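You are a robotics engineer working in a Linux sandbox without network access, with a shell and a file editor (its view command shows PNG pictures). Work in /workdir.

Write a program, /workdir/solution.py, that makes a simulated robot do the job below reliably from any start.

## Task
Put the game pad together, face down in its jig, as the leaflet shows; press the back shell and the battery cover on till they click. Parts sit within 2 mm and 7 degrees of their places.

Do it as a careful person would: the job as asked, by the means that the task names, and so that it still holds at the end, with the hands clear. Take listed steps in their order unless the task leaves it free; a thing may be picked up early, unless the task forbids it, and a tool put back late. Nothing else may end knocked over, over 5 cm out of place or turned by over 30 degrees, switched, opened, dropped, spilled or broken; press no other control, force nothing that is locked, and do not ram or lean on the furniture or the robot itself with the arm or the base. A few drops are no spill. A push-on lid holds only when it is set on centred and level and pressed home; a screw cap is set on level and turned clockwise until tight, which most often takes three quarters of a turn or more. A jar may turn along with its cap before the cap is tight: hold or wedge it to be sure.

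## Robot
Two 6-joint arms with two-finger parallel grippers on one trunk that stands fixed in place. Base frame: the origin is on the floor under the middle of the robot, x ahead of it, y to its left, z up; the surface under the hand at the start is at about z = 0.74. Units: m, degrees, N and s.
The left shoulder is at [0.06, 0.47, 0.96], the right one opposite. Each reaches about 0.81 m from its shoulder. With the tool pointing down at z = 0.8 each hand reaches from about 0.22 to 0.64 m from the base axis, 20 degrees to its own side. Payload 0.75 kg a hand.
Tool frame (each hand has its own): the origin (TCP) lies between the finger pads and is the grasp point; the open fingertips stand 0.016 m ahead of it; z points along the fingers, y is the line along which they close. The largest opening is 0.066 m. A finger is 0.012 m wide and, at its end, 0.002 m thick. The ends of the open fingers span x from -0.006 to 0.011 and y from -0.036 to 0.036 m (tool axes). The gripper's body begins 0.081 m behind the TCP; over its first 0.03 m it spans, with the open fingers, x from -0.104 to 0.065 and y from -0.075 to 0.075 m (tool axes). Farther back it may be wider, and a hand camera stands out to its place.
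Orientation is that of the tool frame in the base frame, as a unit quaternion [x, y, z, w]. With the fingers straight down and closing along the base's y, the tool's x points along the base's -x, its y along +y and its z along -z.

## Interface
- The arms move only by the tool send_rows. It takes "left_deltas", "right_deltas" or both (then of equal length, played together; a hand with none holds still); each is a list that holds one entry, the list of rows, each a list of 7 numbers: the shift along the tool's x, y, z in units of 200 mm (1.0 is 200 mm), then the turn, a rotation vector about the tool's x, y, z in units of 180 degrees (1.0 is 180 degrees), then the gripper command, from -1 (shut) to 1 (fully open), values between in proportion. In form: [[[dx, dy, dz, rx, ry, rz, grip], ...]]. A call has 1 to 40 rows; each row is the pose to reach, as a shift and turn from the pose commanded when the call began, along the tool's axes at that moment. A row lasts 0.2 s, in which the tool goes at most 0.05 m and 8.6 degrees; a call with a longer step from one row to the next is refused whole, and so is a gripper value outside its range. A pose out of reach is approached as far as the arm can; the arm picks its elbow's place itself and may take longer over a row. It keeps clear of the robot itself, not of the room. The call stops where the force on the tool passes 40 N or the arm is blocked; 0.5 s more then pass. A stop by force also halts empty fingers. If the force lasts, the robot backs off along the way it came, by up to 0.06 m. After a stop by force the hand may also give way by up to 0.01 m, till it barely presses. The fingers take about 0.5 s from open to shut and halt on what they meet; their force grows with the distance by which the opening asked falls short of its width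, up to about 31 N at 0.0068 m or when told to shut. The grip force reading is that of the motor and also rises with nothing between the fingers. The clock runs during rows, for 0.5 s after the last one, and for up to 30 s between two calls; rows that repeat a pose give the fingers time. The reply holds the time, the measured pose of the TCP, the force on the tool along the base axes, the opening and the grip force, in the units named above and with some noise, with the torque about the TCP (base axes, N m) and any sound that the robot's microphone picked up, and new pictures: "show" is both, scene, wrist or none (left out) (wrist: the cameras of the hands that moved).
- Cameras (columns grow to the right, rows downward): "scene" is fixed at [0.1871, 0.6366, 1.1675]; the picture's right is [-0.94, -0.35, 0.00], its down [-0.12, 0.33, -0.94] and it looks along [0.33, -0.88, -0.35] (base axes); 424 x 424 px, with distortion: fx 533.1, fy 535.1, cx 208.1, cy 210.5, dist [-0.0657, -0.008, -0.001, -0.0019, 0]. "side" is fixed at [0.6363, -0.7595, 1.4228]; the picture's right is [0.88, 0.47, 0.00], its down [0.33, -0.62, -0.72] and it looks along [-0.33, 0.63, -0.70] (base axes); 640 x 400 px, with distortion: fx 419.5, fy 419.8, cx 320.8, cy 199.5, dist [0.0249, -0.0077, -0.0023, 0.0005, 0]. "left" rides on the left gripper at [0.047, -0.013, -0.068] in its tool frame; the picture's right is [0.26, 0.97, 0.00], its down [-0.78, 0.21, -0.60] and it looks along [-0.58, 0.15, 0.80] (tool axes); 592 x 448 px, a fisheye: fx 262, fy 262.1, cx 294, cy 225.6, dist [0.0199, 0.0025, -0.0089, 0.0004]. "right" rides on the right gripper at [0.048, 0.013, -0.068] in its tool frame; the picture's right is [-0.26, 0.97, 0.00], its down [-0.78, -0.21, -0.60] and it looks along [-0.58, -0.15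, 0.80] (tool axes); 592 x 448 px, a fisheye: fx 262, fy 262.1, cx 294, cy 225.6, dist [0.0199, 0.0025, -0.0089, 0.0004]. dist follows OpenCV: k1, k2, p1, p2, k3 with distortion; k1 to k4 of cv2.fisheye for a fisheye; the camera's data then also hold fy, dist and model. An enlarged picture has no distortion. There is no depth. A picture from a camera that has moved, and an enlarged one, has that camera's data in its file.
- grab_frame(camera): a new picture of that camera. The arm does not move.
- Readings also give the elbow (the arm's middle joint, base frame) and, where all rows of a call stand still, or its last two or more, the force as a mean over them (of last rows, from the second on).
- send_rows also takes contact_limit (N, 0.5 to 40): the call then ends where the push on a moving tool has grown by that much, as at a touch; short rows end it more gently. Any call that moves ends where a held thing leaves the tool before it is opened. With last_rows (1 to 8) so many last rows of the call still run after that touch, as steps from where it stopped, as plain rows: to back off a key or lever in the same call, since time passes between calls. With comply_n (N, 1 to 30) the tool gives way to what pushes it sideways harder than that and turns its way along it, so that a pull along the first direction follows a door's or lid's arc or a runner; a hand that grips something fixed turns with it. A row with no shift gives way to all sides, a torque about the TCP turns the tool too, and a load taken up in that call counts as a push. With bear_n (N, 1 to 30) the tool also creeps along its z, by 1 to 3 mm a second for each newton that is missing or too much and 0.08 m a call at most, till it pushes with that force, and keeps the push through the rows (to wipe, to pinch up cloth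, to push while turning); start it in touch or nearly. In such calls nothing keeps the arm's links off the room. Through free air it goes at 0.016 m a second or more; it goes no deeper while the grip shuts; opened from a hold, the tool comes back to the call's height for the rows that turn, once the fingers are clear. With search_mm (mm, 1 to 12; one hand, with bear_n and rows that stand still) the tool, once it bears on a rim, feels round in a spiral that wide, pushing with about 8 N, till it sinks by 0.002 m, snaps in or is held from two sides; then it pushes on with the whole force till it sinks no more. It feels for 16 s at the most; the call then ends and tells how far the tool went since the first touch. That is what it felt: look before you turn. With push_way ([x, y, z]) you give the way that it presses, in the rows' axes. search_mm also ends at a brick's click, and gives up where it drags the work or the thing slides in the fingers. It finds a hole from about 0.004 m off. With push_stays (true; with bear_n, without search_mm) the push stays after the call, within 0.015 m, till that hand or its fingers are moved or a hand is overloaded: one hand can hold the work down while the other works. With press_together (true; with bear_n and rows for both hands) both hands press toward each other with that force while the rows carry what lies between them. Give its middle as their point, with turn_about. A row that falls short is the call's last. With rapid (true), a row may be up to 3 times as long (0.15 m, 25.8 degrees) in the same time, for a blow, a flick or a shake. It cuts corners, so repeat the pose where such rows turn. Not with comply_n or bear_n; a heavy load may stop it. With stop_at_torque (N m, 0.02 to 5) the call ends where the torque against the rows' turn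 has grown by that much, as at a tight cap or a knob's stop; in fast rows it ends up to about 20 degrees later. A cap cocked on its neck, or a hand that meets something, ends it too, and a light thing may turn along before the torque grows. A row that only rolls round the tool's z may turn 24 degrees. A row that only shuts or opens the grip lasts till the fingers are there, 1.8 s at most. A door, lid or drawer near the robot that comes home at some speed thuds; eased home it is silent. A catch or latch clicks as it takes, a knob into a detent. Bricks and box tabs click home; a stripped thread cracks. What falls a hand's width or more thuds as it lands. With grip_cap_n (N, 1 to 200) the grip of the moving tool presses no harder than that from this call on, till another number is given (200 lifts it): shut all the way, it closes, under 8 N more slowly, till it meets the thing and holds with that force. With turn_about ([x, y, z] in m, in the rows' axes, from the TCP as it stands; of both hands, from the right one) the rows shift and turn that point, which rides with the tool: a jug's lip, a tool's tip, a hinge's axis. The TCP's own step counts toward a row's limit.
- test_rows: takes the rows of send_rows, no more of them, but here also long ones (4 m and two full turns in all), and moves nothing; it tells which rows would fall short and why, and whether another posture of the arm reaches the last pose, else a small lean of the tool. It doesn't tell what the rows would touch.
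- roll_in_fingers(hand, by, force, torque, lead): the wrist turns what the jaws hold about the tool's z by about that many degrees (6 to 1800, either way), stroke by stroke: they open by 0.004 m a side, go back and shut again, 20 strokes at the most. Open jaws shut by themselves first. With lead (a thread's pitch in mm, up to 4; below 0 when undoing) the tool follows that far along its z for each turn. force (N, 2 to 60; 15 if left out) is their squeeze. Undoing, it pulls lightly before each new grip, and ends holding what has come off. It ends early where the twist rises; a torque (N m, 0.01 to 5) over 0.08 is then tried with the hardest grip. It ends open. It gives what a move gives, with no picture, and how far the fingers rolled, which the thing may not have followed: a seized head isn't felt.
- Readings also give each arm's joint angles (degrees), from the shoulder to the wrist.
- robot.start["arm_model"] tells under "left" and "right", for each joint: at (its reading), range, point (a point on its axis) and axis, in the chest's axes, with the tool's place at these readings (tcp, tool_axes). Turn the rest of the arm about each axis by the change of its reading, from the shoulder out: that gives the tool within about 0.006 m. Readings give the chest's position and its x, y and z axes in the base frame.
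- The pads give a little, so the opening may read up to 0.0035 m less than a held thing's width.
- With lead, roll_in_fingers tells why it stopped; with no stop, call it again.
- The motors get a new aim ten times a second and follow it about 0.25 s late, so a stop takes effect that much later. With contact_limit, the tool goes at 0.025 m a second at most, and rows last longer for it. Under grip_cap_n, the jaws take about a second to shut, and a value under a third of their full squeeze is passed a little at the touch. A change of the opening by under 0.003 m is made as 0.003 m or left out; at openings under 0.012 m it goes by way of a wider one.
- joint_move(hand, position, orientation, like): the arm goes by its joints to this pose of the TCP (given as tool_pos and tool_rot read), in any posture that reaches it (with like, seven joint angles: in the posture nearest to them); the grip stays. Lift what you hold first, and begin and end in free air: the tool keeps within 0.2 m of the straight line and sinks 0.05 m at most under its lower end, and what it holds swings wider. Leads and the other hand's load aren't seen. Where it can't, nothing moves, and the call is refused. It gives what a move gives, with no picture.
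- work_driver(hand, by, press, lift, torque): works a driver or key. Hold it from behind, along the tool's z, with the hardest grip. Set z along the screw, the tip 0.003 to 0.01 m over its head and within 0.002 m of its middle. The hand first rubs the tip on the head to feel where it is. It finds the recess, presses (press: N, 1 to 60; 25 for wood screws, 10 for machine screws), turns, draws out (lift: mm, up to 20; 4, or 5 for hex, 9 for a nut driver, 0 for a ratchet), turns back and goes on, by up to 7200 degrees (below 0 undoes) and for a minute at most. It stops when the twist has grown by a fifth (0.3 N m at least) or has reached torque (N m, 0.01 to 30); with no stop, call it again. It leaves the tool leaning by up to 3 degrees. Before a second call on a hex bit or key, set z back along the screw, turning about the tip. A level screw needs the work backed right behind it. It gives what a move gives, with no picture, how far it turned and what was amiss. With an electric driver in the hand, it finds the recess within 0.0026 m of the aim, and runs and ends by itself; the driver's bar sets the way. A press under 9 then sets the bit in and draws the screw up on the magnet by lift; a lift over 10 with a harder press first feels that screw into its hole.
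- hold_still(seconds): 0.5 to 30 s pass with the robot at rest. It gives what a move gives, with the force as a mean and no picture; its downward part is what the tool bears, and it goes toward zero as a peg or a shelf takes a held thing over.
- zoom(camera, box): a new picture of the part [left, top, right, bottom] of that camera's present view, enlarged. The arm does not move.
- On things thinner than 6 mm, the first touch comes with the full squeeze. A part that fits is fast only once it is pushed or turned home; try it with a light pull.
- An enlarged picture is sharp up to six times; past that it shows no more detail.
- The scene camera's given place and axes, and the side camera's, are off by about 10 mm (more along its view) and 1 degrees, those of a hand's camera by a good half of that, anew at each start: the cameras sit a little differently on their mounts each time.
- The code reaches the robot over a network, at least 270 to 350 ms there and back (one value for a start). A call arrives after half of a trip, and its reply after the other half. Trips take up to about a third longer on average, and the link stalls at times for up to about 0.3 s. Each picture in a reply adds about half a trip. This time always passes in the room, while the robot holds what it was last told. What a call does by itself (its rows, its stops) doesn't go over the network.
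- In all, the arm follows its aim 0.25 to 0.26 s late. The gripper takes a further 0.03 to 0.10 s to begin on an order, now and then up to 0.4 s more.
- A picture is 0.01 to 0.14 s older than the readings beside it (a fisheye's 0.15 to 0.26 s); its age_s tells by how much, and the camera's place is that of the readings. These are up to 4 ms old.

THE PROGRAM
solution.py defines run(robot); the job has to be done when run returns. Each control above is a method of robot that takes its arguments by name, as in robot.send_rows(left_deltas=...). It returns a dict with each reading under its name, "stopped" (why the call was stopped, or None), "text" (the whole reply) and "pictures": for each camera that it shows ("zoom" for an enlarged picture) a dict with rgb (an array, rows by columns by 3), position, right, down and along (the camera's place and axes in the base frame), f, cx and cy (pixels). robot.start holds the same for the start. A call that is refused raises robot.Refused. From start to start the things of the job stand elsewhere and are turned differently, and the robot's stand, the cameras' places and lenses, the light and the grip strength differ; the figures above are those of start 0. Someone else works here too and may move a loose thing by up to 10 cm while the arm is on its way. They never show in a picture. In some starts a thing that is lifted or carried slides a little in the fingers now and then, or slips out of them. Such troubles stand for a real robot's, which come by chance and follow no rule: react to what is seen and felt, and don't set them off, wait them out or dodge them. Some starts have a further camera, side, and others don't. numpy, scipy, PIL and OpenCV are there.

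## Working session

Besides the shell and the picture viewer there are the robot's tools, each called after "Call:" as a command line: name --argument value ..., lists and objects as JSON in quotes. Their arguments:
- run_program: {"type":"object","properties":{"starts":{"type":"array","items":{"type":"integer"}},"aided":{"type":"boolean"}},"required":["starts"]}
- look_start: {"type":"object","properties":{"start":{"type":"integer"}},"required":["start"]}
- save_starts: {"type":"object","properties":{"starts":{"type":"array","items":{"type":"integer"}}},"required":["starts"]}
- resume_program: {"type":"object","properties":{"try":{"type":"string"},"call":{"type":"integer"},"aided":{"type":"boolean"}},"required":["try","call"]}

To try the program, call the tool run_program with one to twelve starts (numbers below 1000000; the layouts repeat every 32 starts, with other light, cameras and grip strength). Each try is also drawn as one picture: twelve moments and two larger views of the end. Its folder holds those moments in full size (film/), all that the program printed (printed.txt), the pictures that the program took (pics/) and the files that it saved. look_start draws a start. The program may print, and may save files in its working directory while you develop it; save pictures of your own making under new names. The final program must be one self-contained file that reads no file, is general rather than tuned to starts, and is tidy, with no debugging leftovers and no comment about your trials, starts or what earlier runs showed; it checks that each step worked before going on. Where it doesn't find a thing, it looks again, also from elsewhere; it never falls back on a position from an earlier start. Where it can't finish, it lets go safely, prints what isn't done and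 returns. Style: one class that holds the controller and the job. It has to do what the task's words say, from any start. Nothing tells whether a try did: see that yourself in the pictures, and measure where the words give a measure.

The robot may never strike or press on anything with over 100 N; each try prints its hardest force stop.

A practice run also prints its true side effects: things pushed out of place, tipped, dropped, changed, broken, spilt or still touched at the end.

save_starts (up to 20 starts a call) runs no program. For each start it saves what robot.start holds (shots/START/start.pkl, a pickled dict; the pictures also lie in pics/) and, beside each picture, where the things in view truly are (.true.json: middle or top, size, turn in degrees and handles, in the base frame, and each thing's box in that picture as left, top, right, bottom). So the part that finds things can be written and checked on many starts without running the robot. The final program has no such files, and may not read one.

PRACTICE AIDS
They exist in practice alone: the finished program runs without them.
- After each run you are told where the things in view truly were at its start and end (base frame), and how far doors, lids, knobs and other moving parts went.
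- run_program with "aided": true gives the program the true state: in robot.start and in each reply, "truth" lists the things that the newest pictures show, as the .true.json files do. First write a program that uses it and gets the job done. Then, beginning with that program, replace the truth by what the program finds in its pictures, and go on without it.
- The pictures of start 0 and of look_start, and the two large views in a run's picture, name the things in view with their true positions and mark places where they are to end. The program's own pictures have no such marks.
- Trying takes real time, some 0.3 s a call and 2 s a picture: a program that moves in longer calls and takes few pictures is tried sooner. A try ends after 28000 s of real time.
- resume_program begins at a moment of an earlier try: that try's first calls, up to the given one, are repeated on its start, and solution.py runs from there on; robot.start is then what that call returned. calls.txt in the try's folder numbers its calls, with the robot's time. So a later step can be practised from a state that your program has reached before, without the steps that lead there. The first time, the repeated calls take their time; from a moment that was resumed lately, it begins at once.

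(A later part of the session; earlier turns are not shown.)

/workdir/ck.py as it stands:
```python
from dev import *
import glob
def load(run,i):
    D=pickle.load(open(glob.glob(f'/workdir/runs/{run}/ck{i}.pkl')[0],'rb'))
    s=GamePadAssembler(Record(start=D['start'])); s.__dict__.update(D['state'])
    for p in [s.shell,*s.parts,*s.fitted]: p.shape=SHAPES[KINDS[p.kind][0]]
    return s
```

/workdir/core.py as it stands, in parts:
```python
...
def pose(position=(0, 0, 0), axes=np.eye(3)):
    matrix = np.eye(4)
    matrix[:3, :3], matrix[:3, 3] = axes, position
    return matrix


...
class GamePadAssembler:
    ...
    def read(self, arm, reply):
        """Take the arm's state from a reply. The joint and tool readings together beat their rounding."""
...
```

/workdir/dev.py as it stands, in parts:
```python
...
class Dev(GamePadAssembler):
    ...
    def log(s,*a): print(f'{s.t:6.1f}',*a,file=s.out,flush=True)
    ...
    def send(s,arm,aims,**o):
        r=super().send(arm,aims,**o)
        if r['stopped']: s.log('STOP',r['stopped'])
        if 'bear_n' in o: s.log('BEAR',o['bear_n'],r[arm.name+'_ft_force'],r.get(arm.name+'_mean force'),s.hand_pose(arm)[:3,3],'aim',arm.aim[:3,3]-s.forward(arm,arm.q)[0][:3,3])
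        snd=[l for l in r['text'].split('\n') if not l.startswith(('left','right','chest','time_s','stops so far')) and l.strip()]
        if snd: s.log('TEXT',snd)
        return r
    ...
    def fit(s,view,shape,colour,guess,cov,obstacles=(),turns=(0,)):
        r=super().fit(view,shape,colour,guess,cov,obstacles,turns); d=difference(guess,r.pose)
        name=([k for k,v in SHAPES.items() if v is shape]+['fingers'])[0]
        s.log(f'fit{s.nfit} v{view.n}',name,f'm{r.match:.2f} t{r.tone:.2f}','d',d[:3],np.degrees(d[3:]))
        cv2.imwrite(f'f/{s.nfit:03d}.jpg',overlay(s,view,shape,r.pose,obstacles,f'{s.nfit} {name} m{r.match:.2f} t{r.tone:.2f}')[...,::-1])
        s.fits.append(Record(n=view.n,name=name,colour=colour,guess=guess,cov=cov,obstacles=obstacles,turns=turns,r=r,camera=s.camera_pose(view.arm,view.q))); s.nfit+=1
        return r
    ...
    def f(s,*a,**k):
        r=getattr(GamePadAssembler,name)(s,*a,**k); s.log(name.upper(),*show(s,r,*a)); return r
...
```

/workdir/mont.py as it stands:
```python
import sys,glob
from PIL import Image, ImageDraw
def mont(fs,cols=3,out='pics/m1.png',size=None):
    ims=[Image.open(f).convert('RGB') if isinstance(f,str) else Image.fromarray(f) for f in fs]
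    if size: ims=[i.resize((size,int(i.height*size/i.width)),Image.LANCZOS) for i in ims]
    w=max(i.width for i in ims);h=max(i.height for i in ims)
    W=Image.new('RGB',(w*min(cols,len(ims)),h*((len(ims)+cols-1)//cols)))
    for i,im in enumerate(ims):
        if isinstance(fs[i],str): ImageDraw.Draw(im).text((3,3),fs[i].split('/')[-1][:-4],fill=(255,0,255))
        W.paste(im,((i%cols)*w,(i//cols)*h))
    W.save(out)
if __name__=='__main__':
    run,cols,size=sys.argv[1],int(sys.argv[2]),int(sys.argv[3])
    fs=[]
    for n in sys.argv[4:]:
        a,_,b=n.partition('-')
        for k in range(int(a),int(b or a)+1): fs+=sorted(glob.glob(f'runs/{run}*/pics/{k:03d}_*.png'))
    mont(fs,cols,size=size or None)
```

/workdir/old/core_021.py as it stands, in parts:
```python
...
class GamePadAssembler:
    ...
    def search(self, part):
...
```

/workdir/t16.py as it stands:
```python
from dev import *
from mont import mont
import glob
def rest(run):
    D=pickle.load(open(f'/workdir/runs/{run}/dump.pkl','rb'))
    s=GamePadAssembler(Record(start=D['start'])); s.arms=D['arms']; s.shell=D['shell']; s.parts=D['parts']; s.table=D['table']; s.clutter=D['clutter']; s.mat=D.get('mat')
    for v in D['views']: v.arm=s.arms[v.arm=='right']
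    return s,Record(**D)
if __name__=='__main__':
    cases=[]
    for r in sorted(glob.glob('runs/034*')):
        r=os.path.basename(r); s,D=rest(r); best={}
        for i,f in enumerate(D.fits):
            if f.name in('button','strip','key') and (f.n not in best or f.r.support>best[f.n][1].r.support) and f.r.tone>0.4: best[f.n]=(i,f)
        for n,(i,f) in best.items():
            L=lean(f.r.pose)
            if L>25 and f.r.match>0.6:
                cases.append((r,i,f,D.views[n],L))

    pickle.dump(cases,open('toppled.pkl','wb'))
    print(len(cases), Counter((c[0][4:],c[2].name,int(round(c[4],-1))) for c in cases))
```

Call:
run_program --starts '[96,97,99,102,103,104,106,107,109,111]'

```text
start 96: the program ran to its end; ended at 755 s after 270 calls; force stops 0; side effects: pad start on the floor; picture: runs/036_start96/film.png
truly, at the start (base frame, m): orange pad button middle [0.443, -0.268, 0.746], turned 130.0 degrees; cream pad button middle [0.396, -0.19, 0.746], turned 77.0 degrees; cream pad button middle [0.342, -0.079, 0.746], turned -178.0 degrees; orange pad button middle [0.392, -0.101, 0.746], turned 5.0 degrees; direction key middle [0.445, -0.337, 0.746], turned -120.0 degrees; start key strip middle [0.298, 0.009, 0.745], turned 23.0 degrees; contact rubber middle [0.492, 0.122, 0.756], turned -117.0 degrees; contact rubber middle [0.457, 0.054, 0.756], turned -117.0 degrees; pad circuit board middle [0.529, 0.06, 0.758], turned -117.0 degrees; battery pack middle [0.362, -0.416, 0.744], turned 24.0 degrees; back shell middle [0.558, -0.349, 0.749], turned 78.0 degrees; battery cover middle [0.345, -0.277, 0.746], turned -60.0 degrees; ribbed rest middle [0.502, 0.074, 0.747], turned -117.0 degrees; front shell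 middle [0.475, -0.15, 0.759], turned -90.0 degrees; alcohol bottle middle [0.375, -0.532, 0.783], turned -80.0 degrees; swab tube middle [0.455, -0.531, 0.783], turned -85.0 degrees
truly, at the end (base frame, m): orange pad button middle [0.443, -0.268, 0.746], turned 130.0 degrees; cream pad button middle [0.396, -0.19, 0.746], turned 77.0 degrees; cream pad button middle [0.342, -0.079, 0.746], turned -178.0 degrees; orange pad button middle [0.392, -0.101, 0.746], turned 5.0 degrees; direction key middle [0.475, -0.108, 0.753], turned -90.0 degrees; start key strip middle [-0.627, -0.317, 0.005], turned 0.0 degrees; contact rubber middle [0.492, 0.122, 0.756], turned -117.0 degrees; contact rubber middle [0.457, 0.054, 0.756], turned -117.0 degrees; pad circuit board middle [0.529, 0.06, 0.758], turned -117.0 degrees; battery pack middle [0.362, -0.416, 0.744], turned 24.0 degrees; back shell middle [0.558, -0.349, 0.749], turned 78.0 degrees; battery cover middle [0.345, -0.277, 0.746], turned -60.0 degrees; front shell middle [0.475, -0.15, 0.759], turned -90.0 degrees; ribbed rest middle [0.502, 0.074, 0.747], turned -117.0 degrees; yellow lead middle [0.372, 0.331, 0.743]; yellow plug middle [0.484, 0.297, 0.746], turned -90.0 degrees
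{1: [0.92, 8.59], 4: [0.92, 6.42], 5: [0.92, 8.91], 8: [0.21, 2.4], 9: [0.86, 6.44], 11: [0.63, 10.23]}
FAILED the start strip cannot be brought into its place 754.7

start 97: the program ran to its end; ended at 335 s after 132 calls; force stops 0; side effects: none; picture: runs/036_start97/film.png
truly, at the start (base frame, m): orange pad button middle [0.426, -0.303, 0.746], turned 79.0 degrees; cream pad button middle [0.382, -0.089, 0.746], turned 119.0 degrees; cream pad button middle [0.407, -0.209, 0.746], turned -23.0 degrees; orange pad button middle [0.683, -0.296, 0.746], turned 16.0 degrees; direction key middle [0.467, 0.002, 0.746], turned -24.0 degrees; start key strip middle [0.579, -0.268, 0.745], turned -152.0 degrees; contact rubber middle [0.532, 0.175, 0.756], turned -83.0 degrees; contact rubber middle [0.541, 0.099, 0.756], turned -83.0 degrees; pad circuit board middle [0.597, 0.144, 0.758], turned -83.0 degrees; battery pack middle [0.487, -0.076, 0.744], turned 93.0 degrees; back shell middle [0.485, -0.207, 0.749], turned 90.0 degrees; battery cover middle [0.587, -0.357, 0.746], turned -32.0 degrees; ribbed rest middle [0.567, 0.141, 0.747], turned -83.0 degrees; polish bottle middle [0.4, -0.482, 0.776], turned -95.0 degrees; alcohol bottle middle [0.475, -0.482, 0.783], turned -80.0 degrees; swab tube middle [0.555, -0.481, 0.783], turned -85.0 degrees
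truly, at the end (base frame, m): orange pad button middle [0.426, -0.303, 0.746], turned 79.0 degrees; cream pad button middle [0.382, -0.089, 0.746], turned 119.0 degrees; cream pad button middle [0.407, -0.209, 0.746], turned -23.0 degrees; orange pad button middle [0.683, -0.296, 0.746], turned 16.0 degrees; direction key middle [0.523, -0.03, 0.748], turned 15.0 degrees; start key strip middle [0.579, -0.268, 0.745], turned -152.0 degrees; contact rubber middle [0.532, 0.175, 0.756], turned -83.0 degrees; contact rubber middle [0.541, 0.099, 0.756], turned -83.0 degrees; pad circuit board middle [0.597, 0.144, 0.758], turned -83.0 degrees; battery pack middle [0.487, -0.076, 0.744], turned 93.0 degrees; back shell middle [0.485, -0.207, 0.749], turned 90.0 degrees; battery cover middle [0.587, -0.357, 0.746], turned -32.0 degrees; alcohol bottle middle [0.475, -0.482, 0.783], turned -80.0 degrees; polish bottle middle [0.4, -0.482, 0.776], turned -95.0 degrees; swab tube middle [0.555, -0.481, 0.783], turned -85.0 degrees; yellow lead middle [0.472, 0.381, 0.743]
{0: [0.91, 5.86], 4: [0.29, 9.09], 5: [0.92, 5.39], 7: [0.57, 11.94], 9: [0.89, 2.97], 11: [0.8, 9.4]}
FAILED no direction key is to be found 334.0

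start 99: the program ran to its end; ended at 1645 s after 654 calls; force stops 0; side effects: none; picture: runs/036_start99/film.png
truly, at the start (base frame, m): orange pad button middle [0.588, 0.037, 0.746], turned 149.0 degrees; cream pad button middle [0.671, -0.364, 0.746], turned -62.0 degrees; cream pad button middle [0.351, -0.114, 0.746], turned -8.0 degrees; orange pad button middle [0.422, -0.236, 0.746], turned -84.0 degrees; direction key middle [0.403, 0.134, 0.746], turned 104.0 degrees; start key strip middle [0.602, -0.138, 0.745], turned -158.0 degrees; contact rubber middle [0.501, 0.185, 0.756], turned -78.0 degrees; contact rubber middle [0.518, 0.111, 0.756], turned -78.0 degrees; pad circuit board middle [0.569, 0.161, 0.758], turned -78.0 degrees; battery pack middle [0.403, -0.3, 0.744], turned 35.0 degrees; back shell middle [0.537, -0.281, 0.749], turned 4.0 degrees; battery cover middle [0.412, 0.056, 0.746], turned 126.0 degrees; alcohol bottle middle [0.425, -0.482, 0.783], turned -80.0 degrees; front shell middle [0.525, -0.1, 0.759], turned -90.0 degrees; polish bottle middle [0.35, -0.482, 0.776], turned -95.0 degrees; swab tube middle [0.505, -0.481, 0.783], turned -85.0 degrees
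truly, at the end (base frame, m): orange pad button middle [0.513, -0.142, 0.753], turned -151.0 degrees; cream pad button middle [0.525, -0.154, 0.753], turned 8.0 degrees; cream pad button middle [0.537, -0.142, 0.753], turned -177.0 degrees; orange pad button middle [0.525, -0.13, 0.753], turned -96.0 degrees; direction key middle [0.525, -0.058, 0.753], turned 90.0 degrees; start key strip middle [0.519, -0.1, 0.753], turned -90.0 degrees; contact rubber middle [0.525, -0.058, 0.761], turned -180.0 degrees; contact rubber middle [0.525, -0.142, 0.761], turned -90.0 degrees; pad circuit board middle [0.524, -0.1, 0.766], turned -90.0 degrees; battery pack middle [0.525, -0.1, 0.778], turned 90.0 degrees; back shell middle [0.525, -0.1, 0.768], turned 90.0 degrees; battery cover middle [0.525, -0.1, 0.779], turned 90.0 degrees; polish bottle middle [0.35, -0.482, 0.776], turned -95.0 degrees; yellow lead middle [0.422, 0.381, 0.743]; alcohol bottle middle [0.425, -0.482, 0.783], turned -80.0 degrees; swab tube middle [0.505, -0.481, 0.783], turned -85.0 degrees
{3: [0.37, 4.11], 4: [0.96, 8.08], 5: [0.87, 7.73], 7: [0.43, 10.47], 9: [0.89, 10.89], 11: [0.38, 11.92]}
done 1636.5

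start 102: the program crashed; ended at 223 s after 86 calls; force stops 0; side effects: pad start is still touched; picture: runs/036_start102/film.png
truly, at the start (base frame, m): orange pad button middle [0.355, -0.115, 0.746], turned 148.0 degrees; cream pad button middle [0.376, 0.181, 0.746], turned -37.0 degrees; cream pad button middle [0.292, -0.064, 0.746], turned -71.0 degrees; orange pad button middle [0.291, -0.105, 0.746], turned -25.0 degrees; direction key middle [0.342, 0.044, 0.746], turned 159.0 degrees; start key strip middle [0.444, 0.148, 0.745], turned 91.0 degrees; contact rubber middle [0.516, 0.256, 0.756], turned -88.0 degrees; contact rubber middle [0.52, 0.18, 0.756], turned -88.0 degrees; pad circuit board middle [0.579, 0.22, 0.758], turned -88.0 degrees; battery pack middle [0.573, 0.055, 0.744], turned -10.0 degrees; back shell middle [0.492, -0.276, 0.749], turned 152.0 degrees; battery cover middle [0.403, 0.244, 0.746], turned 131.0 degrees; front shell middle [0.475, 0.0, 0.759], turned -90.0 degrees; ribbed rest middle [0.549, 0.219, 0.747], turned -88.0 degrees; alcohol bottle middle [0.375, -0.382, 0.783], turned -80.0 degrees; polish bottle middle [0.3, -0.382, 0.776], turned -95.0 degrees
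truly, at the end (base frame, m): orange pad button middle [0.355, -0.115, 0.746], turned 148.0 degrees; cream pad button middle [0.292, -0.064, 0.746], turned -71.0 degrees; orange pad button middle [0.291, -0.105, 0.746], turned -25.0 degrees; direction key middle [0.475, 0.042, 0.753], turned 90.0 degrees; start key strip middle [0.443, 0.147, 0.762], turned 91.0 degrees; contact rubber middle [0.516, 0.256, 0.756], turned -88.0 degrees; contact rubber middle [0.52, 0.18, 0.756], turned -88.0 degrees; pad circuit board middle [0.579, 0.22, 0.758], turned -88.0 degrees; battery pack middle [0.573, 0.055, 0.744], turned -10.0 degrees; back shell middle [0.492, -0.276, 0.749], turned 152.0 degrees; battery cover middle [0.403, 0.244, 0.746], turned 131.0 degrees; ribbed rest middle [0.549, 0.219, 0.747], turned -88.0 degrees; front shell middle [0.475, 0.0, 0.759], turned -90.0 degrees; polish bottle middle [0.3, -0.382, 0.776], turned -95.0 degrees; alcohol bottle middle [0.375, -0.382, 0.783], turned -80.0 degrees; swab tube middle [0.455, -0.381, 0.783], turned -85.0 degrees
{1: [0.66, 3.56], 2: [0.58, 2.94], 5: [0.47, 11.65], 9: [0.96, 2.81], 10: [0.96, 11.91], 11: [0.36, 11.68]}
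Traceback (most recent call last):
  File "solution.py", line 12, in run
    full(robot)
    ~~~~^^^^^^^
  File "/workdir/dev.py", line 106, in full
    checkpoint(s,i); s.install(STEPS[i])
                     ~~~~~~~~~^^^^^^^^^^
  File "/workdir/core.py", line 1474, in install
    seat = self.bring(part, task)
  File "/workdir/core.py", line 1454, in bring
    elif (seat := self.insert(plan.arm, part, task)) is not None:
                  ~~~~~~~~~~~^^^^^^^^^^^^^^^^^^^^^^
  File "/workdir/dev.py", line 151, in insert
    goal=flat(z=task.entry+7)@s.base_of(task).pose@seat@inv(arm.held)
         ~~~~~~~~~~~~~~~~~~~~~~~~~~~~~~~~~~~~~~~~~^~~~~
ValueError: matmul: Input operand 1 does not have enough dimensions (has 0, gufunc core with signature (n?,k),(k,m?)->(n?,m?) requires 1)

start 103: the program ran to its end; ended at 1427 s after 564 calls; force stops 0; side effects: none; picture: runs/036_start103/film.png
truly, at the start (base frame, m): orange pad button middle [0.505, 0.112, 0.746], turned 178.0 degrees; cream pad button middle [0.333, -0.236, 0.746], turned 41.0 degrees; cream pad button middle [0.391, -0.04, 0.746], turned -168.0 degrees; orange pad button middle [0.603, -0.141, 0.746], turned -92.0 degrees; direction key middle [0.398, 0.035, 0.746], turned -11.0 degrees; start key strip middle [0.334, -0.078, 0.745], turned 116.0 degrees; contact rubber middle [0.371, 0.192, 0.756], turned -92.0 degrees; contact rubber middle [0.368, 0.116, 0.756], turned -92.0 degrees; pad circuit board middle [0.43, 0.152, 0.758], turned -92.0 degrees; battery pack middle [0.57, -0.021, 0.744], turned 65.0 degrees; back shell middle [0.403, -0.306, 0.749], turned -13.0 degrees; battery cover middle [0.527, -0.188, 0.746], turned 88.0 degrees; front shell middle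 [0.475, -0.05, 0.759], turned -90.0 degrees; ribbed rest middle [0.4, 0.153, 0.747], turned -92.0 degrees; alcohol bottle middle [0.375, -0.432, 0.783], turned -80.0 degrees; polish bottle middle [0.3, -0.432, 0.776], turned -95.0 degrees
truly, at the end (base frame, m): orange pad button middle [0.475, -0.08, 0.753], turned -140.0 degrees; cream pad button middle [0.487, -0.092, 0.753], turned 147.0 degrees; cream pad button middle [0.475, -0.104, 0.753], turned -106.0 degrees; orange pad button middle [0.463, -0.092, 0.753], turned -75.0 degrees; direction key middle [0.475, -0.008, 0.753], turned -180.0 degrees; start key strip middle [0.469, -0.05, 0.753], turned 90.0 degrees; contact rubber middle [0.475, -0.092, 0.761], turned -90.0 degrees; contact rubber middle [0.475, -0.008, 0.761], turned 180.0 degrees; pad circuit board middle [0.474, -0.05, 0.766], turned -90.0 degrees; battery pack middle [0.475, -0.05, 0.778], turned 90.0 degrees; back shell middle [0.475, -0.05, 0.768], turned 90.0 degrees; battery cover middle [0.483, -0.075, 0.785], turned 86.0 degrees; front shell middle [0.475, -0.05, 0.759], turned -90.0 degrees; ribbed rest middle [0.4, 0.153, 0.747], turned -92.0 degrees; yellow lead middle [0.372, 0.431, 0.743]; yellow plug middle [0.484, 0.397, 0.746], turned -90.0 degrees
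{0: [0.8, 2.02], 3: [0.48, 2.86], 5: [0.86, 8.59], 8: [0.62, 3.62], 9: [0.51, 8.41], 11: [0.89, 11.5]}
FAILED no cover is to be found 1426.5

start 104: the program ran to its end; ended at 1497 s after 570 calls; force stops 0; side effects: none; picture: runs/036_start104/film.png
truly, at the start (base frame, m): orange pad button middle [0.519, -0.125, 0.746], turned 160.0 degrees; cream pad button middle [0.551, -0.171, 0.746], turned -175.0 degrees; cream pad button middle [0.433, 0.012, 0.746], turned -153.0 degrees; orange pad button middle [0.482, 0.152, 0.746], turned 76.0 degrees; direction key middle [0.444, -0.065, 0.746], turned -105.0 degrees; start key strip middle [0.349, 0.017, 0.745], turned 78.0 degrees; contact rubber middle [0.552, 0.254, 0.756], turned -93.0 degrees; contact rubber middle [0.549, 0.178, 0.756], turned -93.0 degrees; pad circuit board middle [0.611, 0.213, 0.758], turned -93.0 degrees; battery pack middle [0.363, 0.153, 0.744], turned -157.0 degrees; back shell middle [0.616, -0.143, 0.749], turned 91.0 degrees; battery cover middle [0.39, -0.158, 0.746], turned 175.0 degrees; front shell middle [0.525, 0.0, 0.759], turned -90.0 degrees; ribbed rest middle [0.581, 0.215, 0.747], turned -93.0 degrees; yellow lead middle [0.422, 0.481, 0.743]; polish bottle middle [0.35, -0.382, 0.776], turned -95.0 degrees
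truly, at the end (base frame, m): orange pad button middle [0.513, -0.041, 0.753], turned 164.0 degrees; cream pad button middle [0.525, -0.053, 0.753], turned -159.0 degrees; cream pad button middle [0.537, -0.042, 0.753], turned -25.0 degrees; orange pad button middle [0.525, -0.03, 0.753], turned 29.0 degrees; direction key middle [0.525, 0.042, 0.753], turned -90.0 degrees; start key strip middle [0.519, 0.0, 0.753], turned 90.0 degrees; contact rubber middle [0.525, 0.042, 0.761], turned -180.0 degrees; contact rubber middle [0.525, -0.042, 0.76], turned -180.0 degrees; pad circuit board middle [0.525, 0.0, 0.766], turned -90.0 degrees; battery pack middle [0.525, 0.001, 0.778], turned 90.0 degrees; back shell middle [0.525, 0.0, 0.768], turned 90.0 degrees; battery cover middle [0.525, 0.0, 0.779], turned 90.0 degrees; polish bottle middle [0.35, -0.382, 0.776], turned -95.0 degrees; alcohol bottle middle [0.425, -0.382, 0.783], turned -80.0 degrees; swab tube middle [0.505, -0.381, 0.783], turned -85.0 degrees; yellow lead middle [0.422, 0.481, 0.743]
{2: [0.81, 7.65], 3: [0.3, 10.89], 4: [0.86, 7.83], 7: [0.61, 6.75], 9: [0.47, 8.72], 11: [0.28, 2.1]}
done 1487.8

start 106: the program ran to its end; ended at 1438 s after 589 calls; force stops 0; side effects: none; picture: runs/036_start106/film.png
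truly, at the start (base frame, m): orange pad button middle [0.333, -0.306, 0.746], turned -36.0 degrees; cream pad button middle [0.605, -0.249, 0.746], turned -89.0 degrees; cream pad button middle [0.391, -0.373, 0.746], turned -147.0 degrees; orange pad button middle [0.386, -0.091, 0.746], turned 171.0 degrees; direction key middle [0.378, -0.046, 0.746], turned -174.0 degrees; start key strip middle [0.388, -0.289, 0.745], turned 98.0 degrees; contact rubber middle [0.514, 0.162, 0.756], turned -89.0 degrees; contact rubber middle [0.516, 0.086, 0.756], turned -89.0 degrees; pad circuit board middle [0.576, 0.125, 0.758], turned -89.0 degrees; battery pack middle [0.305, 0.054, 0.744], turned -28.0 degrees; back shell middle [0.504, -0.269, 0.749], turned -174.0 degrees; battery cover middle [0.381, 0.069, 0.746], turned -35.0 degrees; front shell middle [0.475, -0.1, 0.759], turned -90.0 degrees; ribbed rest middle [0.546, 0.125, 0.747], turned -89.0 degrees; alcohol bottle middle [0.375, -0.482, 0.783], turned -80.0 degrees; swab tube middle [0.455, -0.481, 0.783], turned -85.0 degrees
truly, at the end (base frame, m): orange pad button middle [0.463, -0.142, 0.753], turned -6.0 degrees; cream pad button middle [0.475, -0.154, 0.753], turned -42.0 degrees; cream pad button middle [0.487, -0.142, 0.753], turned -137.0 degrees; orange pad button middle [0.475, -0.13, 0.753], turned 50.0 degrees; direction key middle [0.475, -0.058, 0.753], turned 90.0 degrees; start key strip middle [0.469, -0.1, 0.753], turned 90.0 degrees; contact rubber middle [0.475, -0.058, 0.761], turned 180.0 degrees; contact rubber middle [0.475, -0.142, 0.761], turned -90.0 degrees; pad circuit board middle [0.475, -0.1, 0.766], turned -90.0 degrees; battery pack middle [0.475, -0.1, 0.778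], turned -90.0 degrees; back shell middle [0.475, -0.1, 0.768], turned -90.0 degrees; battery cover middle [0.453, -0.008, 0.761], turned -63.0 degrees; ribbed rest middle [0.546, 0.124, 0.747], turned -88.0 degrees; leaflet middle [0.733, -0.068, 0.873], turned -90.0 degrees; alcohol bottle middle [0.375, -0.482, 0.783], turned -80.0 degrees; swab tube middle [0.455, -0.481, 0.783], turned -85.0 degrees
{0: [0.96, 11.82], 2: [0.73, 2.8], 4: [0.82, 8.13], 6: [0.65, 10.15], 9: [0.95, 2.36], 11: [0.6, 9.23]}
FAILED no cover is to be found 1437.0

start 107: the program ran to its end; ended at 2019 s after 770 calls; force stops 0; side effects: none; picture: runs/036_start107/film.png
truly, at the start (base frame, m): orange pad button middle [0.402, 0.015, 0.746], turned -110.0 degrees; cream pad button middle [0.288, -0.069, 0.746], turned -142.0 degrees; cream pad button middle [0.362, -0.046, 0.746], turned 33.0 degrees; orange pad button middle [0.439, -0.157, 0.746], turned -93.0 degrees; direction key middle [0.59, 0.014, 0.746], turned -89.0 degrees; start key strip middle [0.336, 0.031, 0.745], turned 95.0 degrees; contact rubber middle [0.52, 0.249, 0.756], turned -99.0 degrees; contact rubber middle [0.508, 0.174, 0.756], turned -99.0 degrees; pad circuit board middle [0.574, 0.202, 0.758], turned -99.0 degrees; battery pack middle [0.357, 0.126, 0.744], turned 141.0 degrees; back shell middle [0.564, -0.205, 0.749], turned 90.0 degrees; battery cover middle [0.348, -0.14, 0.746], turned 108.0 degrees; front shell middle [0.475, 0.0, 0.759], turned -90.0 degrees; alcohol bottle middle [0.375, -0.382, 0.783], turned -80.0 degrees; polish bottle middle [0.3, -0.382, 0.776], turned -95.0 degrees; swab tube middle [0.455, -0.381, 0.783], turned -85.0 degrees
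truly, at the end (base frame, m): orange pad button middle [0.463, -0.042, 0.753], turned -139.0 degrees; cream pad button middle [0.487, -0.042, 0.753], turned -148.0 degrees; cream pad button middle [0.475, -0.054, 0.753], turned 19.0 degrees; orange pad button middle [0.475, -0.029, 0.753], turned -179.0 degrees; direction key middle [0.475, 0.042, 0.753], turned 180.0 degrees; start key strip middle [0.469, 0.0, 0.753], turned 91.0 degrees; contact rubber middle [0.476, -0.042, 0.761], turned -90.0 degrees; contact rubber middle [0.474, 0.042, 0.761], turned -180.0 degrees; pad circuit board middle [0.475, 0.0, 0.767], turned -90.0 degrees; battery pack middle [0.475, 0.0, 0.778], turned -90.0 degrees; back shell middle [0.475, 0.0, 0.768], turned 90.0 degrees; battery cover middle [0.475, -0.004, 0.788], turned 88.0 degrees; front shell middle [0.475, 0.0, 0.759], turned -90.0 degrees; ribbed rest middle [0.544, 0.207, 0.747], turned -99.0 degrees; yellow lead middle [0.372, 0.481, 0.743]; leaflet middle [0.734, 0.0, 0.873], turned -90.0 degrees
{2: [0.93, 6.08], 4: [0.37, 8.49], 5: [0.77, 9.07], 9: [0.33, 3.89], 10: [0.21, 3.27], 11: [0.9, 8.19]}
FAILED the cover cannot be brought into its place 2018.1

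start 109: the program ran to its end; ended at 833 s after 233 calls; force stops 0; side effects: none; picture: runs/036_start109/film.png
truly, at the start (base frame, m): orange pad button middle [0.378, -0.192, 0.746], turned -76.0 degrees; cream pad button middle [0.42, -0.102, 0.746], turned -58.0 degrees; cream pad button middle [0.55, -0.13, 0.746], turned 39.0 degrees; orange pad button middle [0.366, -0.227, 0.746], turned 64.0 degrees; direction key middle [0.384, 0.194, 0.746], turned 92.0 degrees; start key strip middle [0.37, 0.06, 0.745], turned -18.0 degrees; contact rubber middle [0.539, 0.24, 0.756], turned -90.0 degrees; contact rubber middle [0.54, 0.164, 0.756], turned -90.0 degrees; pad circuit board middle [0.601, 0.202, 0.758], turned -90.0 degrees; battery pack middle [0.551, -0.189, 0.744], turned -25.0 degrees; back shell middle [0.579, -0.282, 0.749], turned 11.0 degrees; battery cover middle [0.345, -0.058, 0.746], turned 67.0 degrees; swab tube middle [0.505, -0.381, 0.783], turned -85.0 degrees; alcohol bottle middle [0.425, -0.382, 0.783], turned -80.0 degrees; contact spray can middle [0.585, -0.38, 0.792], turned -105.0 degrees; polish bottle middle [0.35, -0.382, 0.776], turned -95.0 degrees
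truly, at the end (base frame, m): orange pad button middle [0.378, -0.192, 0.746], turned -76.0 degrees; cream pad button middle [0.42, -0.102, 0.746], turned -58.0 degrees; cream pad button middle [0.55, -0.13, 0.746], turned 39.0 degrees; orange pad button middle [0.525, -0.03, 0.753], turned -22.0 degrees; direction key middle [0.525, 0.042, 0.753], turned 0.0 degrees; start key strip middle [0.519, 0.0, 0.753], turned 90.0 degrees; contact rubber middle [0.539, 0.24, 0.756], turned -90.0 degrees; contact rubber middle [0.54, 0.164, 0.756], turned -90.0 degrees; pad circuit board middle [0.601, 0.202, 0.758], turned -90.0 degrees; battery pack middle [0.551, -0.189, 0.744], turned -25.0 degrees; back shell middle [0.579, -0.282, 0.749], turned 11.0 degrees; battery cover middle [0.345, -0.058, 0.746], turned 67.0 degrees; polish bottle middle [0.35, -0.382, 0.776], turned -95.0 degrees; alcohol bottle middle [0.425, -0.382, 0.783], turned -80.0 degrees; swab tube middle [0.505, -0.381, 0.783], turned -85.0 degrees; front shell middle [0.525, 0.0, 0.759], turned -90.0 degrees
{1: [0.34, 9.72], 2: [0.22, 8.34], 4: [0.87, 11.55], 7: [0.89, 11.11], 9: [0.27, 3.69], 11: [0.88, 3.64]}
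FAILED the orange button cannot be brought into its place 832.0

start 111: the program ran to its end; ended at 896 s after 297 calls; force stops 0; side effects: none; picture: runs/036_start111/film.png
truly, at the start (base frame, m): orange pad button middle [0.561, -0.173, 0.746], turned 59.0 degrees; cream pad button middle [0.405, -0.086, 0.746], turned -166.0 degrees; cream pad button middle [0.573, -0.092, 0.746], turned -138.0 degrees; orange pad button middle [0.546, -0.242, 0.746], turned 14.0 degrees; direction key middle [0.376, -0.274, 0.746], turned 27.0 degrees; start key strip middle [0.45, -0.421, 0.745], turned -110.0 degrees; contact rubber middle [0.491, 0.111, 0.756], turned -81.0 degrees; contact rubber middle [0.503, 0.036, 0.756], turned -81.0 degrees; pad circuit board middle [0.557, 0.083, 0.758], turned -81.0 degrees; battery pack middle [0.354, -0.126, 0.744], turned 31.0 degrees; back shell middle [0.563, -0.366, 0.749], turned -83.0 degrees; battery cover middle [0.452, -0.284, 0.746], turned -85.0 degrees; front shell middle [0.475, -0.15, 0.759], turned -90.0 degrees; alcohol bottle middle [0.375, -0.532, 0.783], turned -80.0 degrees; swab tube middle [0.455, -0.531, 0.783], turned -85.0 degrees; polish bottle middle [0.3, -0.532, 0.776], turned -95.0 degrees
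truly, at the end (base frame, m): orange pad button middle [0.487, -0.191, 0.758], turned 57.0 degrees; cream pad button middle [0.405, -0.086, 0.746], turned -166.0 degrees; cream pad button middle [0.573, -0.092, 0.746], turned -138.0 degrees; orange pad button middle [0.475, -0.18, 0.753], turned -1.0 degrees; direction key middle [0.475, -0.108, 0.753], turned 180.0 degrees; start key strip middle [0.469, -0.15, 0.753], turned -90.0 degrees; contact rubber middle [0.491, 0.111, 0.756], turned -81.0 degrees; contact rubber middle [0.503, 0.036, 0.756], turned -81.0 degrees; pad circuit board middle [0.557, 0.083, 0.758], turned -81.0 degrees; battery pack middle [0.354, -0.126, 0.744], turned 31.0 degrees; back shell middle [0.563, -0.366, 0.749], turned -83.0 degrees; battery cover middle [0.452, -0.284, 0.746], turned -85.0 degrees; front shell middle [0.475, -0.15, 0.759], turned -90.0 degrees; ribbed rest middle [0.528, 0.078, 0.747], turned -81.0 degrees; yellow lead middle [0.372, 0.331, 0.743]; yellow plug middle [0.49, 0.363, 0.746], turned -90.0 degrees
{0: [0.81, 11.48], 3: [0.84, 2.49], 5: [0.8, 9.05], 9: [0.82, 4.89], 10: [0.9, 3.72], 11: [0.32, 8.43]}
FAILED no orange button is to be found 895.2
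```

```bash
cd /workdir && cat > lc.sh <<'E'
# lc.sh RUN STEP : recovery log of one step
sed -n "/===== $2 /,/===== $(($2+1)) /p" runs/$1/log.txt | grep -E "TEXT|PLAN|EXAMINE|SEARCH|UNKNOWN|PICK_UP|INSERT|LAY_DOWN|PRESS|SEATING|HELD False" | grep -v "stops so far" | sed -E 's/(orange|cream) b(utton)?//g; s/direction key|directio|start strip|start st|back shell|cover|rubber//g; s/ off \[[^]]*\]//; s/chg \[[^]]*\]//; s/SEARCH_POSE/SP/; s/UNKNOWN_PARTS/UP/; s/EXAMINE/EX/; s/False/F/; s/True/T/; s/([0-9][0-9]|t[0-9]|y-?[0-9]|\[-?[0-9]| -?[1-9])\.[0-9]+/\1/g' | awk '{t=$1;$1=""} {printf "%s;",substr($0,1,95)}' | tr -s ' ' | sed -E 's/( UP;)+/ UP;/g' | cut -c1-${3:-1100}; echo
E
for a in "96 1" "97 0" "104 7" "109 3" "111 3"; do set -- $a; echo "## $a"; sh lc.sh 036_start$1 $2 900; done
```

```text
## 96 1
 PLAN [298 8 740 y23 t0] right c2.3 w32 l6.5 tilt10; EX T [298 8 740 y22 t0]; PLAN [298 8 740 y22 t0] right c2.3 w32 l6.5 tilt10; PICK_UP T; TEXT ['stopped in row 24 (right hand): the held thing left the tool; the commanded pose is now; TEXT dropped [-0 -5 39 y-0 t0]; PLAN [469 -148 756 y-90 t0] right c2.1 w32 l6.5 tilt10; SP F [468 -149 767 y-178 t178] 0.71 100; EX F [469 -148 756 y-90 t0]; UP [389 -66 741]1.0; PLAN [389 -66 740 y-38 t0] right c1.9 w32 l6.5 tilt10; SP F [385 -69 744 y-37 t76] 0.79 132; SP F [384 -69 744 y-37 t76] 0.78 128; EX F [384 -69 743 y-37 t76]; UP [389 -66 741]1.3 [ 437 -142 746]3.7 [ 439 -174 746]4.2 [477 -68 746]4.4 [ 434 -162 756]5.0 ; SP F [384 -69 744 y-37 t76] 0.8 139; EX T [384 -69 744 y-37 t76]; PLAN [384 -69 744 y-37 t76] right c42 w12 lNone tilt77 spare [315 -143 752 y60 t79]; HELD F 1 [-82 -89 18 y53 t75]; PICK_UP F; SP F [394 -64 743 y53 t75] 0.59 38;

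## 97 0
 PLAN [463 0.1 740 y-71 t0] right c5.1 w31 l7.3 tilt35; EX T [463 1 740 y-113 t0]; PLAN [463 1 740 y-113 t0] right c4.8 w31 l7.3 tilt35; PICK_UP T; TEXT dropped [-41 -0.1 23 y0 t0]; PLAN [569 -59 756 y-90 t0] right c5.3 w31 l7.3 tilt35; SP F [564 -62 768 y-81 t70] 0.56 32; EX F [569 -59 756 y-90 t0]; UP; UP [ 438 -403 780]4.7; PLAN [438 -402 780 y-63 t0] right c6.8 w31 l7.3 tilt30; SP F [438 -402 751 y-64 t178] 0.31 -125; EX F [438 -402 780 y-63 t0]; UP; UP [ 557 -255 751]6.4; PLAN [557 -255 750 y29 t0] right c5.1 w31 l7.3 tilt35; SP F [557 -255 745 y-61 t19] 0.3 -110; EX F [557 -255 750 y29 t0]; UP [ 429 -400 780]5.2; SP F [429 -400 740 y-64 t2] 0.33 -89; EX F [428 -399 780 y-63 t0]; UP [ 444 -410 780]5.3; SP F [442 -400 755 y-169 t56] 0.35 -83; EX F [444 -409 780 y10 t0]; UP;

## 104 7
 PLAN [547 176 755 y-3 t0] left c18 w44 l-2 tilt15 spare [390 60 742 y-60 t0]; EX T [548 176 756 y-2 t0]; PLAN [548 176 756 y-2 t0] left c18 w44 l-2 tilt15 spare [390 60 742 y-60 t0]; PICK_UP T; LAY_DOWN; PLAN [390 60 742 y-60 t0] right c9.0 w44 l0 tilt35; EX T [390 59 741 y-60 t0]; PLAN [390 59 741 y-60 t0] right c9.0 w44 l0 tilt35; PICK_UP T; TEXT dropped [30 -15 40 y83 t0]; PLAN [508 -30 758 y-6 t0] right c48 w44 l0 tilt35; SP F [509 -33 767 y85 t19] 0.51 6; EX F [508 -30 758 y-6 t0]; UP; UP [483 3 756]5.1; PLAN [482 3 755 y28 t0] right c43 w44 l0 tilt35; SP F [484 3 756 y-73 t31] 0.83 333; SP T [483 3 755 y106 t31] 0.85 359; EX T [483 3 755 y-73 t31]; PLAN [483 3 755 y-73 t31] right c12 w44 l-2 tilt35; PICK_UP T; INSERT T; SEATING T [-0 -0.08 1 0.03 -0.1 0.21];

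## 109 3
 PLAN none [382 -188 741 y-90 t0]; SP T [381 -189 741 y-1 t0] 0.94 63; EX T [381 -189 741 y-91 t0]; PLAN none [381 -189 741 y-91 t0]; UP [ 380 -191 753]0.5; PLAN [379 -190 753 y-45 t0] right c4.6 w13 l7.5 tilt30; SP F [380 -189 743 y46 t7] 0.71 55; SP T [381 -188 741 y-134 t1] 0.87 52; EX T [381 -188 741 y-134 t1]; PLAN none [381 -188 741 y-134 t1]; UP [ 380 -191 753]0.5; PLAN [379 -190 753 y-45 t0] right c4.6 w13 l7.5 tilt30; SP F [380 -189 743 y44 t7] 0.71 56; SP T [381 -188 741 y-50 t0] 0.91 58; EX T [381 -188 741 y-50 t0]; PLAN none [381 -188 741 y-50 t0]; UP [ 379 -190 753]0.4; PLAN [379 -189 753 y-90 t0] right c4.6 w13 l7.5 tilt30; SP T [381 -189 741 y178 t0] 0.97 88; EX T [381 -189 741 y178 t0]; PLAN none [381 -189 741 y178 t0]; UP [ 380 -190 753]0.4; PLAN [379 -190 753 y45 t0] right c4.6 w13 l7.5 tilt30; SP F [377 -190 752 y42 t36] 0.71 55; SP T [381 -188 740 y134 t0] 0.92 59; EX

## 111 3
 PLAN [560 -178 741 y0 t0] right c2.2 w13 l7.5 tilt15; EX T [559 -177 742 y-1 t0]; PLAN [559 -177 742 y-1 t0] right c2.2 w13 l7.5 tilt15; PICK_UP T; TEXT dropped [42 -11 23 y135 t0]; PLAN [461 -196 757 y44 t0] right c2.4 w13 l7.5 tilt15; SP F [460 -201 763 y-17 t82] 0.55 18; EX F [461 -196 757 y44 t0]; UP [ 486 -194 757]3.6; PLAN [485 -194 757 y-90 t0] right c2.2 w13 l7.5 tilt15; SP F [490 -184 762 y153 t82] 0.7 65; EX F [485 -194 757 y-90 t0]; UP [ 484 -192 757]3.9 [488 71 757]5.6 [377 155 741]5.8 [384 245 741]5.9 [462 103 753]6.1 [520 ; SP F [480 -191 762 y-110 t75] 0.65 56; EX F [484 -192 757 y-45 t0]; PLAN [488 71 757 y45 t0] right c9.5 w13 l7.5 tilt40; SP F [489 65 757 y13 t78] 0.63 51; EX F [488 71 757 y45 t0]; PLAN [377 155 741 y45 t0] left c11 w13 l7.5 tilt10 spare [290 -20 741 y0 t0]; SP F [381 150 746 y45 t80] 0.54 12; EX F [377 155 741 y45 t0]; UP [413 -80 741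]5.4 [442 -60 756
```

```bash
cd /workdir && cat > t28.py <<'E'
from t16 import *
import re
from ck import load
ims=[]
def pick(run,step,pat,which=0):
    s,D=rest(run); log=open(f'runs/{run}/log.txt').read().split('\n'); st=-1; out=[]
    for j,l in enumerate(log):
        if '=====' in l: st=int(l.split()[2])
        if 'fit' in l and (m:=re.search(r'fit(\d+) v',l)): k=int(m.group(1))
        if st==step and re.search(pat,l): out.append(D.fits[k].n)
    for w in np.atleast_1d(which):
        n=out[w]; i,f=max(((i,f) for i,f in enumerate(D.fits) if f.n==n and f.name not in('front shell',) and (f.name!='back shell' or step==9)),key=lambda x:x[1].r.support)
        ims.append(f'runs/{run}/f/{i:03d}.jpg')
if __name__=='__main__':
    pick('036_start104',7,'SEARCH_POSE True'); pick('036_start111',3,'SEARCH_POSE',1); pick('036_start103',11,'SEARCH_POSE',0); pick('036_start106',11,'SEARCH_POSE',[0,1]); pick('036_start107',11,'SEARCH_POSE',[0,2]); pick('036_start96',1,'SEARCH_POSE',1)
    mont(ims,4,size=380)
    s=load('036_start109',3); print([(p.kind[:6],p.pose[:3,3].round().tolist()) for p in s.parts])
E
python t28.py; sh lc.sh 036_start107 11 700; sh lc.sh 036_start96 1 2200 | cut -c850-
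```

```text
[('cream ', [424.0, -99.0, 741.0]), ('orange', [382.0, -189.0, 741.0]), ('cream ', [381.0, -192.0, 741.0]), ('cover', [349.0, -56.0, 741.0]), ('cream ', [555.0, -128.0, 741.0]), ('rubber', [543.0, 166.0, 755.0]), ('rubber', [541.0, 244.0, 755.0]), ('batter', [554.0, -187.0, 741.0]), ('back s', [583.0, -281.0, 741.0]), ('cream ', [533.0, -185.0, 741.0]), ('board', [600.0, 199.0, 755.0])]
 PLAN [348 -138 741 y-71 t0] right c5.7 w34 l5 tilt35; EX T [348 -137 740 y-71 t0]; PLAN [348 -137 740 y-71 t0] right c5.7 w34 l5 tilt35; PICK_UP T; TEXT dropped [0 -1 44 y0 t0]; PLAN [472 2 783 y-89 t0] left c5.5 w34 l5 tilt35; SP F [477 3 795 y-89 t178] 0.73 226; SP T [466 -9 779 y-179 t4] 0.85 182; EX T [466 -9 779 y-179 t4]; PLAN [466 -9 779 y-179 t4] right c5.8 w34 l5 tilt35; PICK_UP F; PLAN [466 -9 779 y-179 t4] right c5.8 w34 l5 tilt35; SP F [450 -9 776 y89 t30] 0.78 143; SP T [435 -13 789 y-87 t61] 0.84 332; EX T [435 -13 789 y-87 t61]; PLAN [435 -13 789 y-87 t61] right c41 w26 lNone tilt69 spare [284 -95 769 y-150 t78]; PICK_UP F; SP T [428 -18 776 y-88 t64] 0.84 331; EX T [428 -18 

75]; PICK_UP F; SP F [394 -64 743 y53 t75] 0.59 38; EX F [385 -67 740 y-36 t75]; UP [251 128 741]5.1 [251 188 741]5.4; PLAN [251 127 740 y-90 t0] left c11 w32 l6.5 tilt10 spare [290 0.0 740 y180 t0]; TEXT ['heard: thud']; TEXT ['heard: thud, thud']; SP F [251 126 743 y89 t70] 0.64 62; EX F [251 127 740 y-90 t0]; PLAN [251 187 740 y-90 t0] left c11 w32 l6.5 tilt10 spare [290 0.0 740 y180 t0]; SP F [255 187 751 y-90 t179] 0.49 -7; EX F [251 187 740 y-90 t0]; UP; UP [ 514 -438 781]5.5 [ 503 -434 781]5.7; PLAN [513 -438 780 y-24 t0] right c2.5 w32 l6.5 tilt10; SP F [518 -441 744 y66 t75] 0.53 15; EX F [513 -438 780 y-24 t0]; PLAN [502 -434 780 y-33 t0] right c2.3 w32 l6.5 tilt10; SP F [503 -434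 740 y-122 t0] 0.61 46; EX F [502 -434 780 y-33 t0]; UP [ 439 -220 756]4.6 [ 435 -112 756]4.7 [ 508 -434 781]5.5; PLAN [438 -220 755 y-57 t0] right c1.9 w32 l6.5 tilt10; SP F [445 -215 754 y-56 t32] 0.68 72; EX F [438 -220 755 y-57 t0]; PLAN [434 -112 755 y-90 t0] right c2.2 w32 l6.5 tilt10; SP T [439 -112 756 y89 t26] 0.84 140; EX T [439 -112 756 y89 t26]; PLAN [439 -112 756 y89 t26] right c2.3 w32 l6.5 tilt5; PICK_UP F; PLAN [439 -112 756 y89 t26] right c2.3 w32 l6.5 tilt5; SP T [434 -111 751 y-90 t33] 0.89 156; EX T [434 -111 751 y-90 t33]; PLAN [434 -111 751 y-90 t33] right c2.6 w32 l6.5 tilt0; HELD F 0.0 [-36 -38 23 y-0 t32]; PICK_UP F; PL
```

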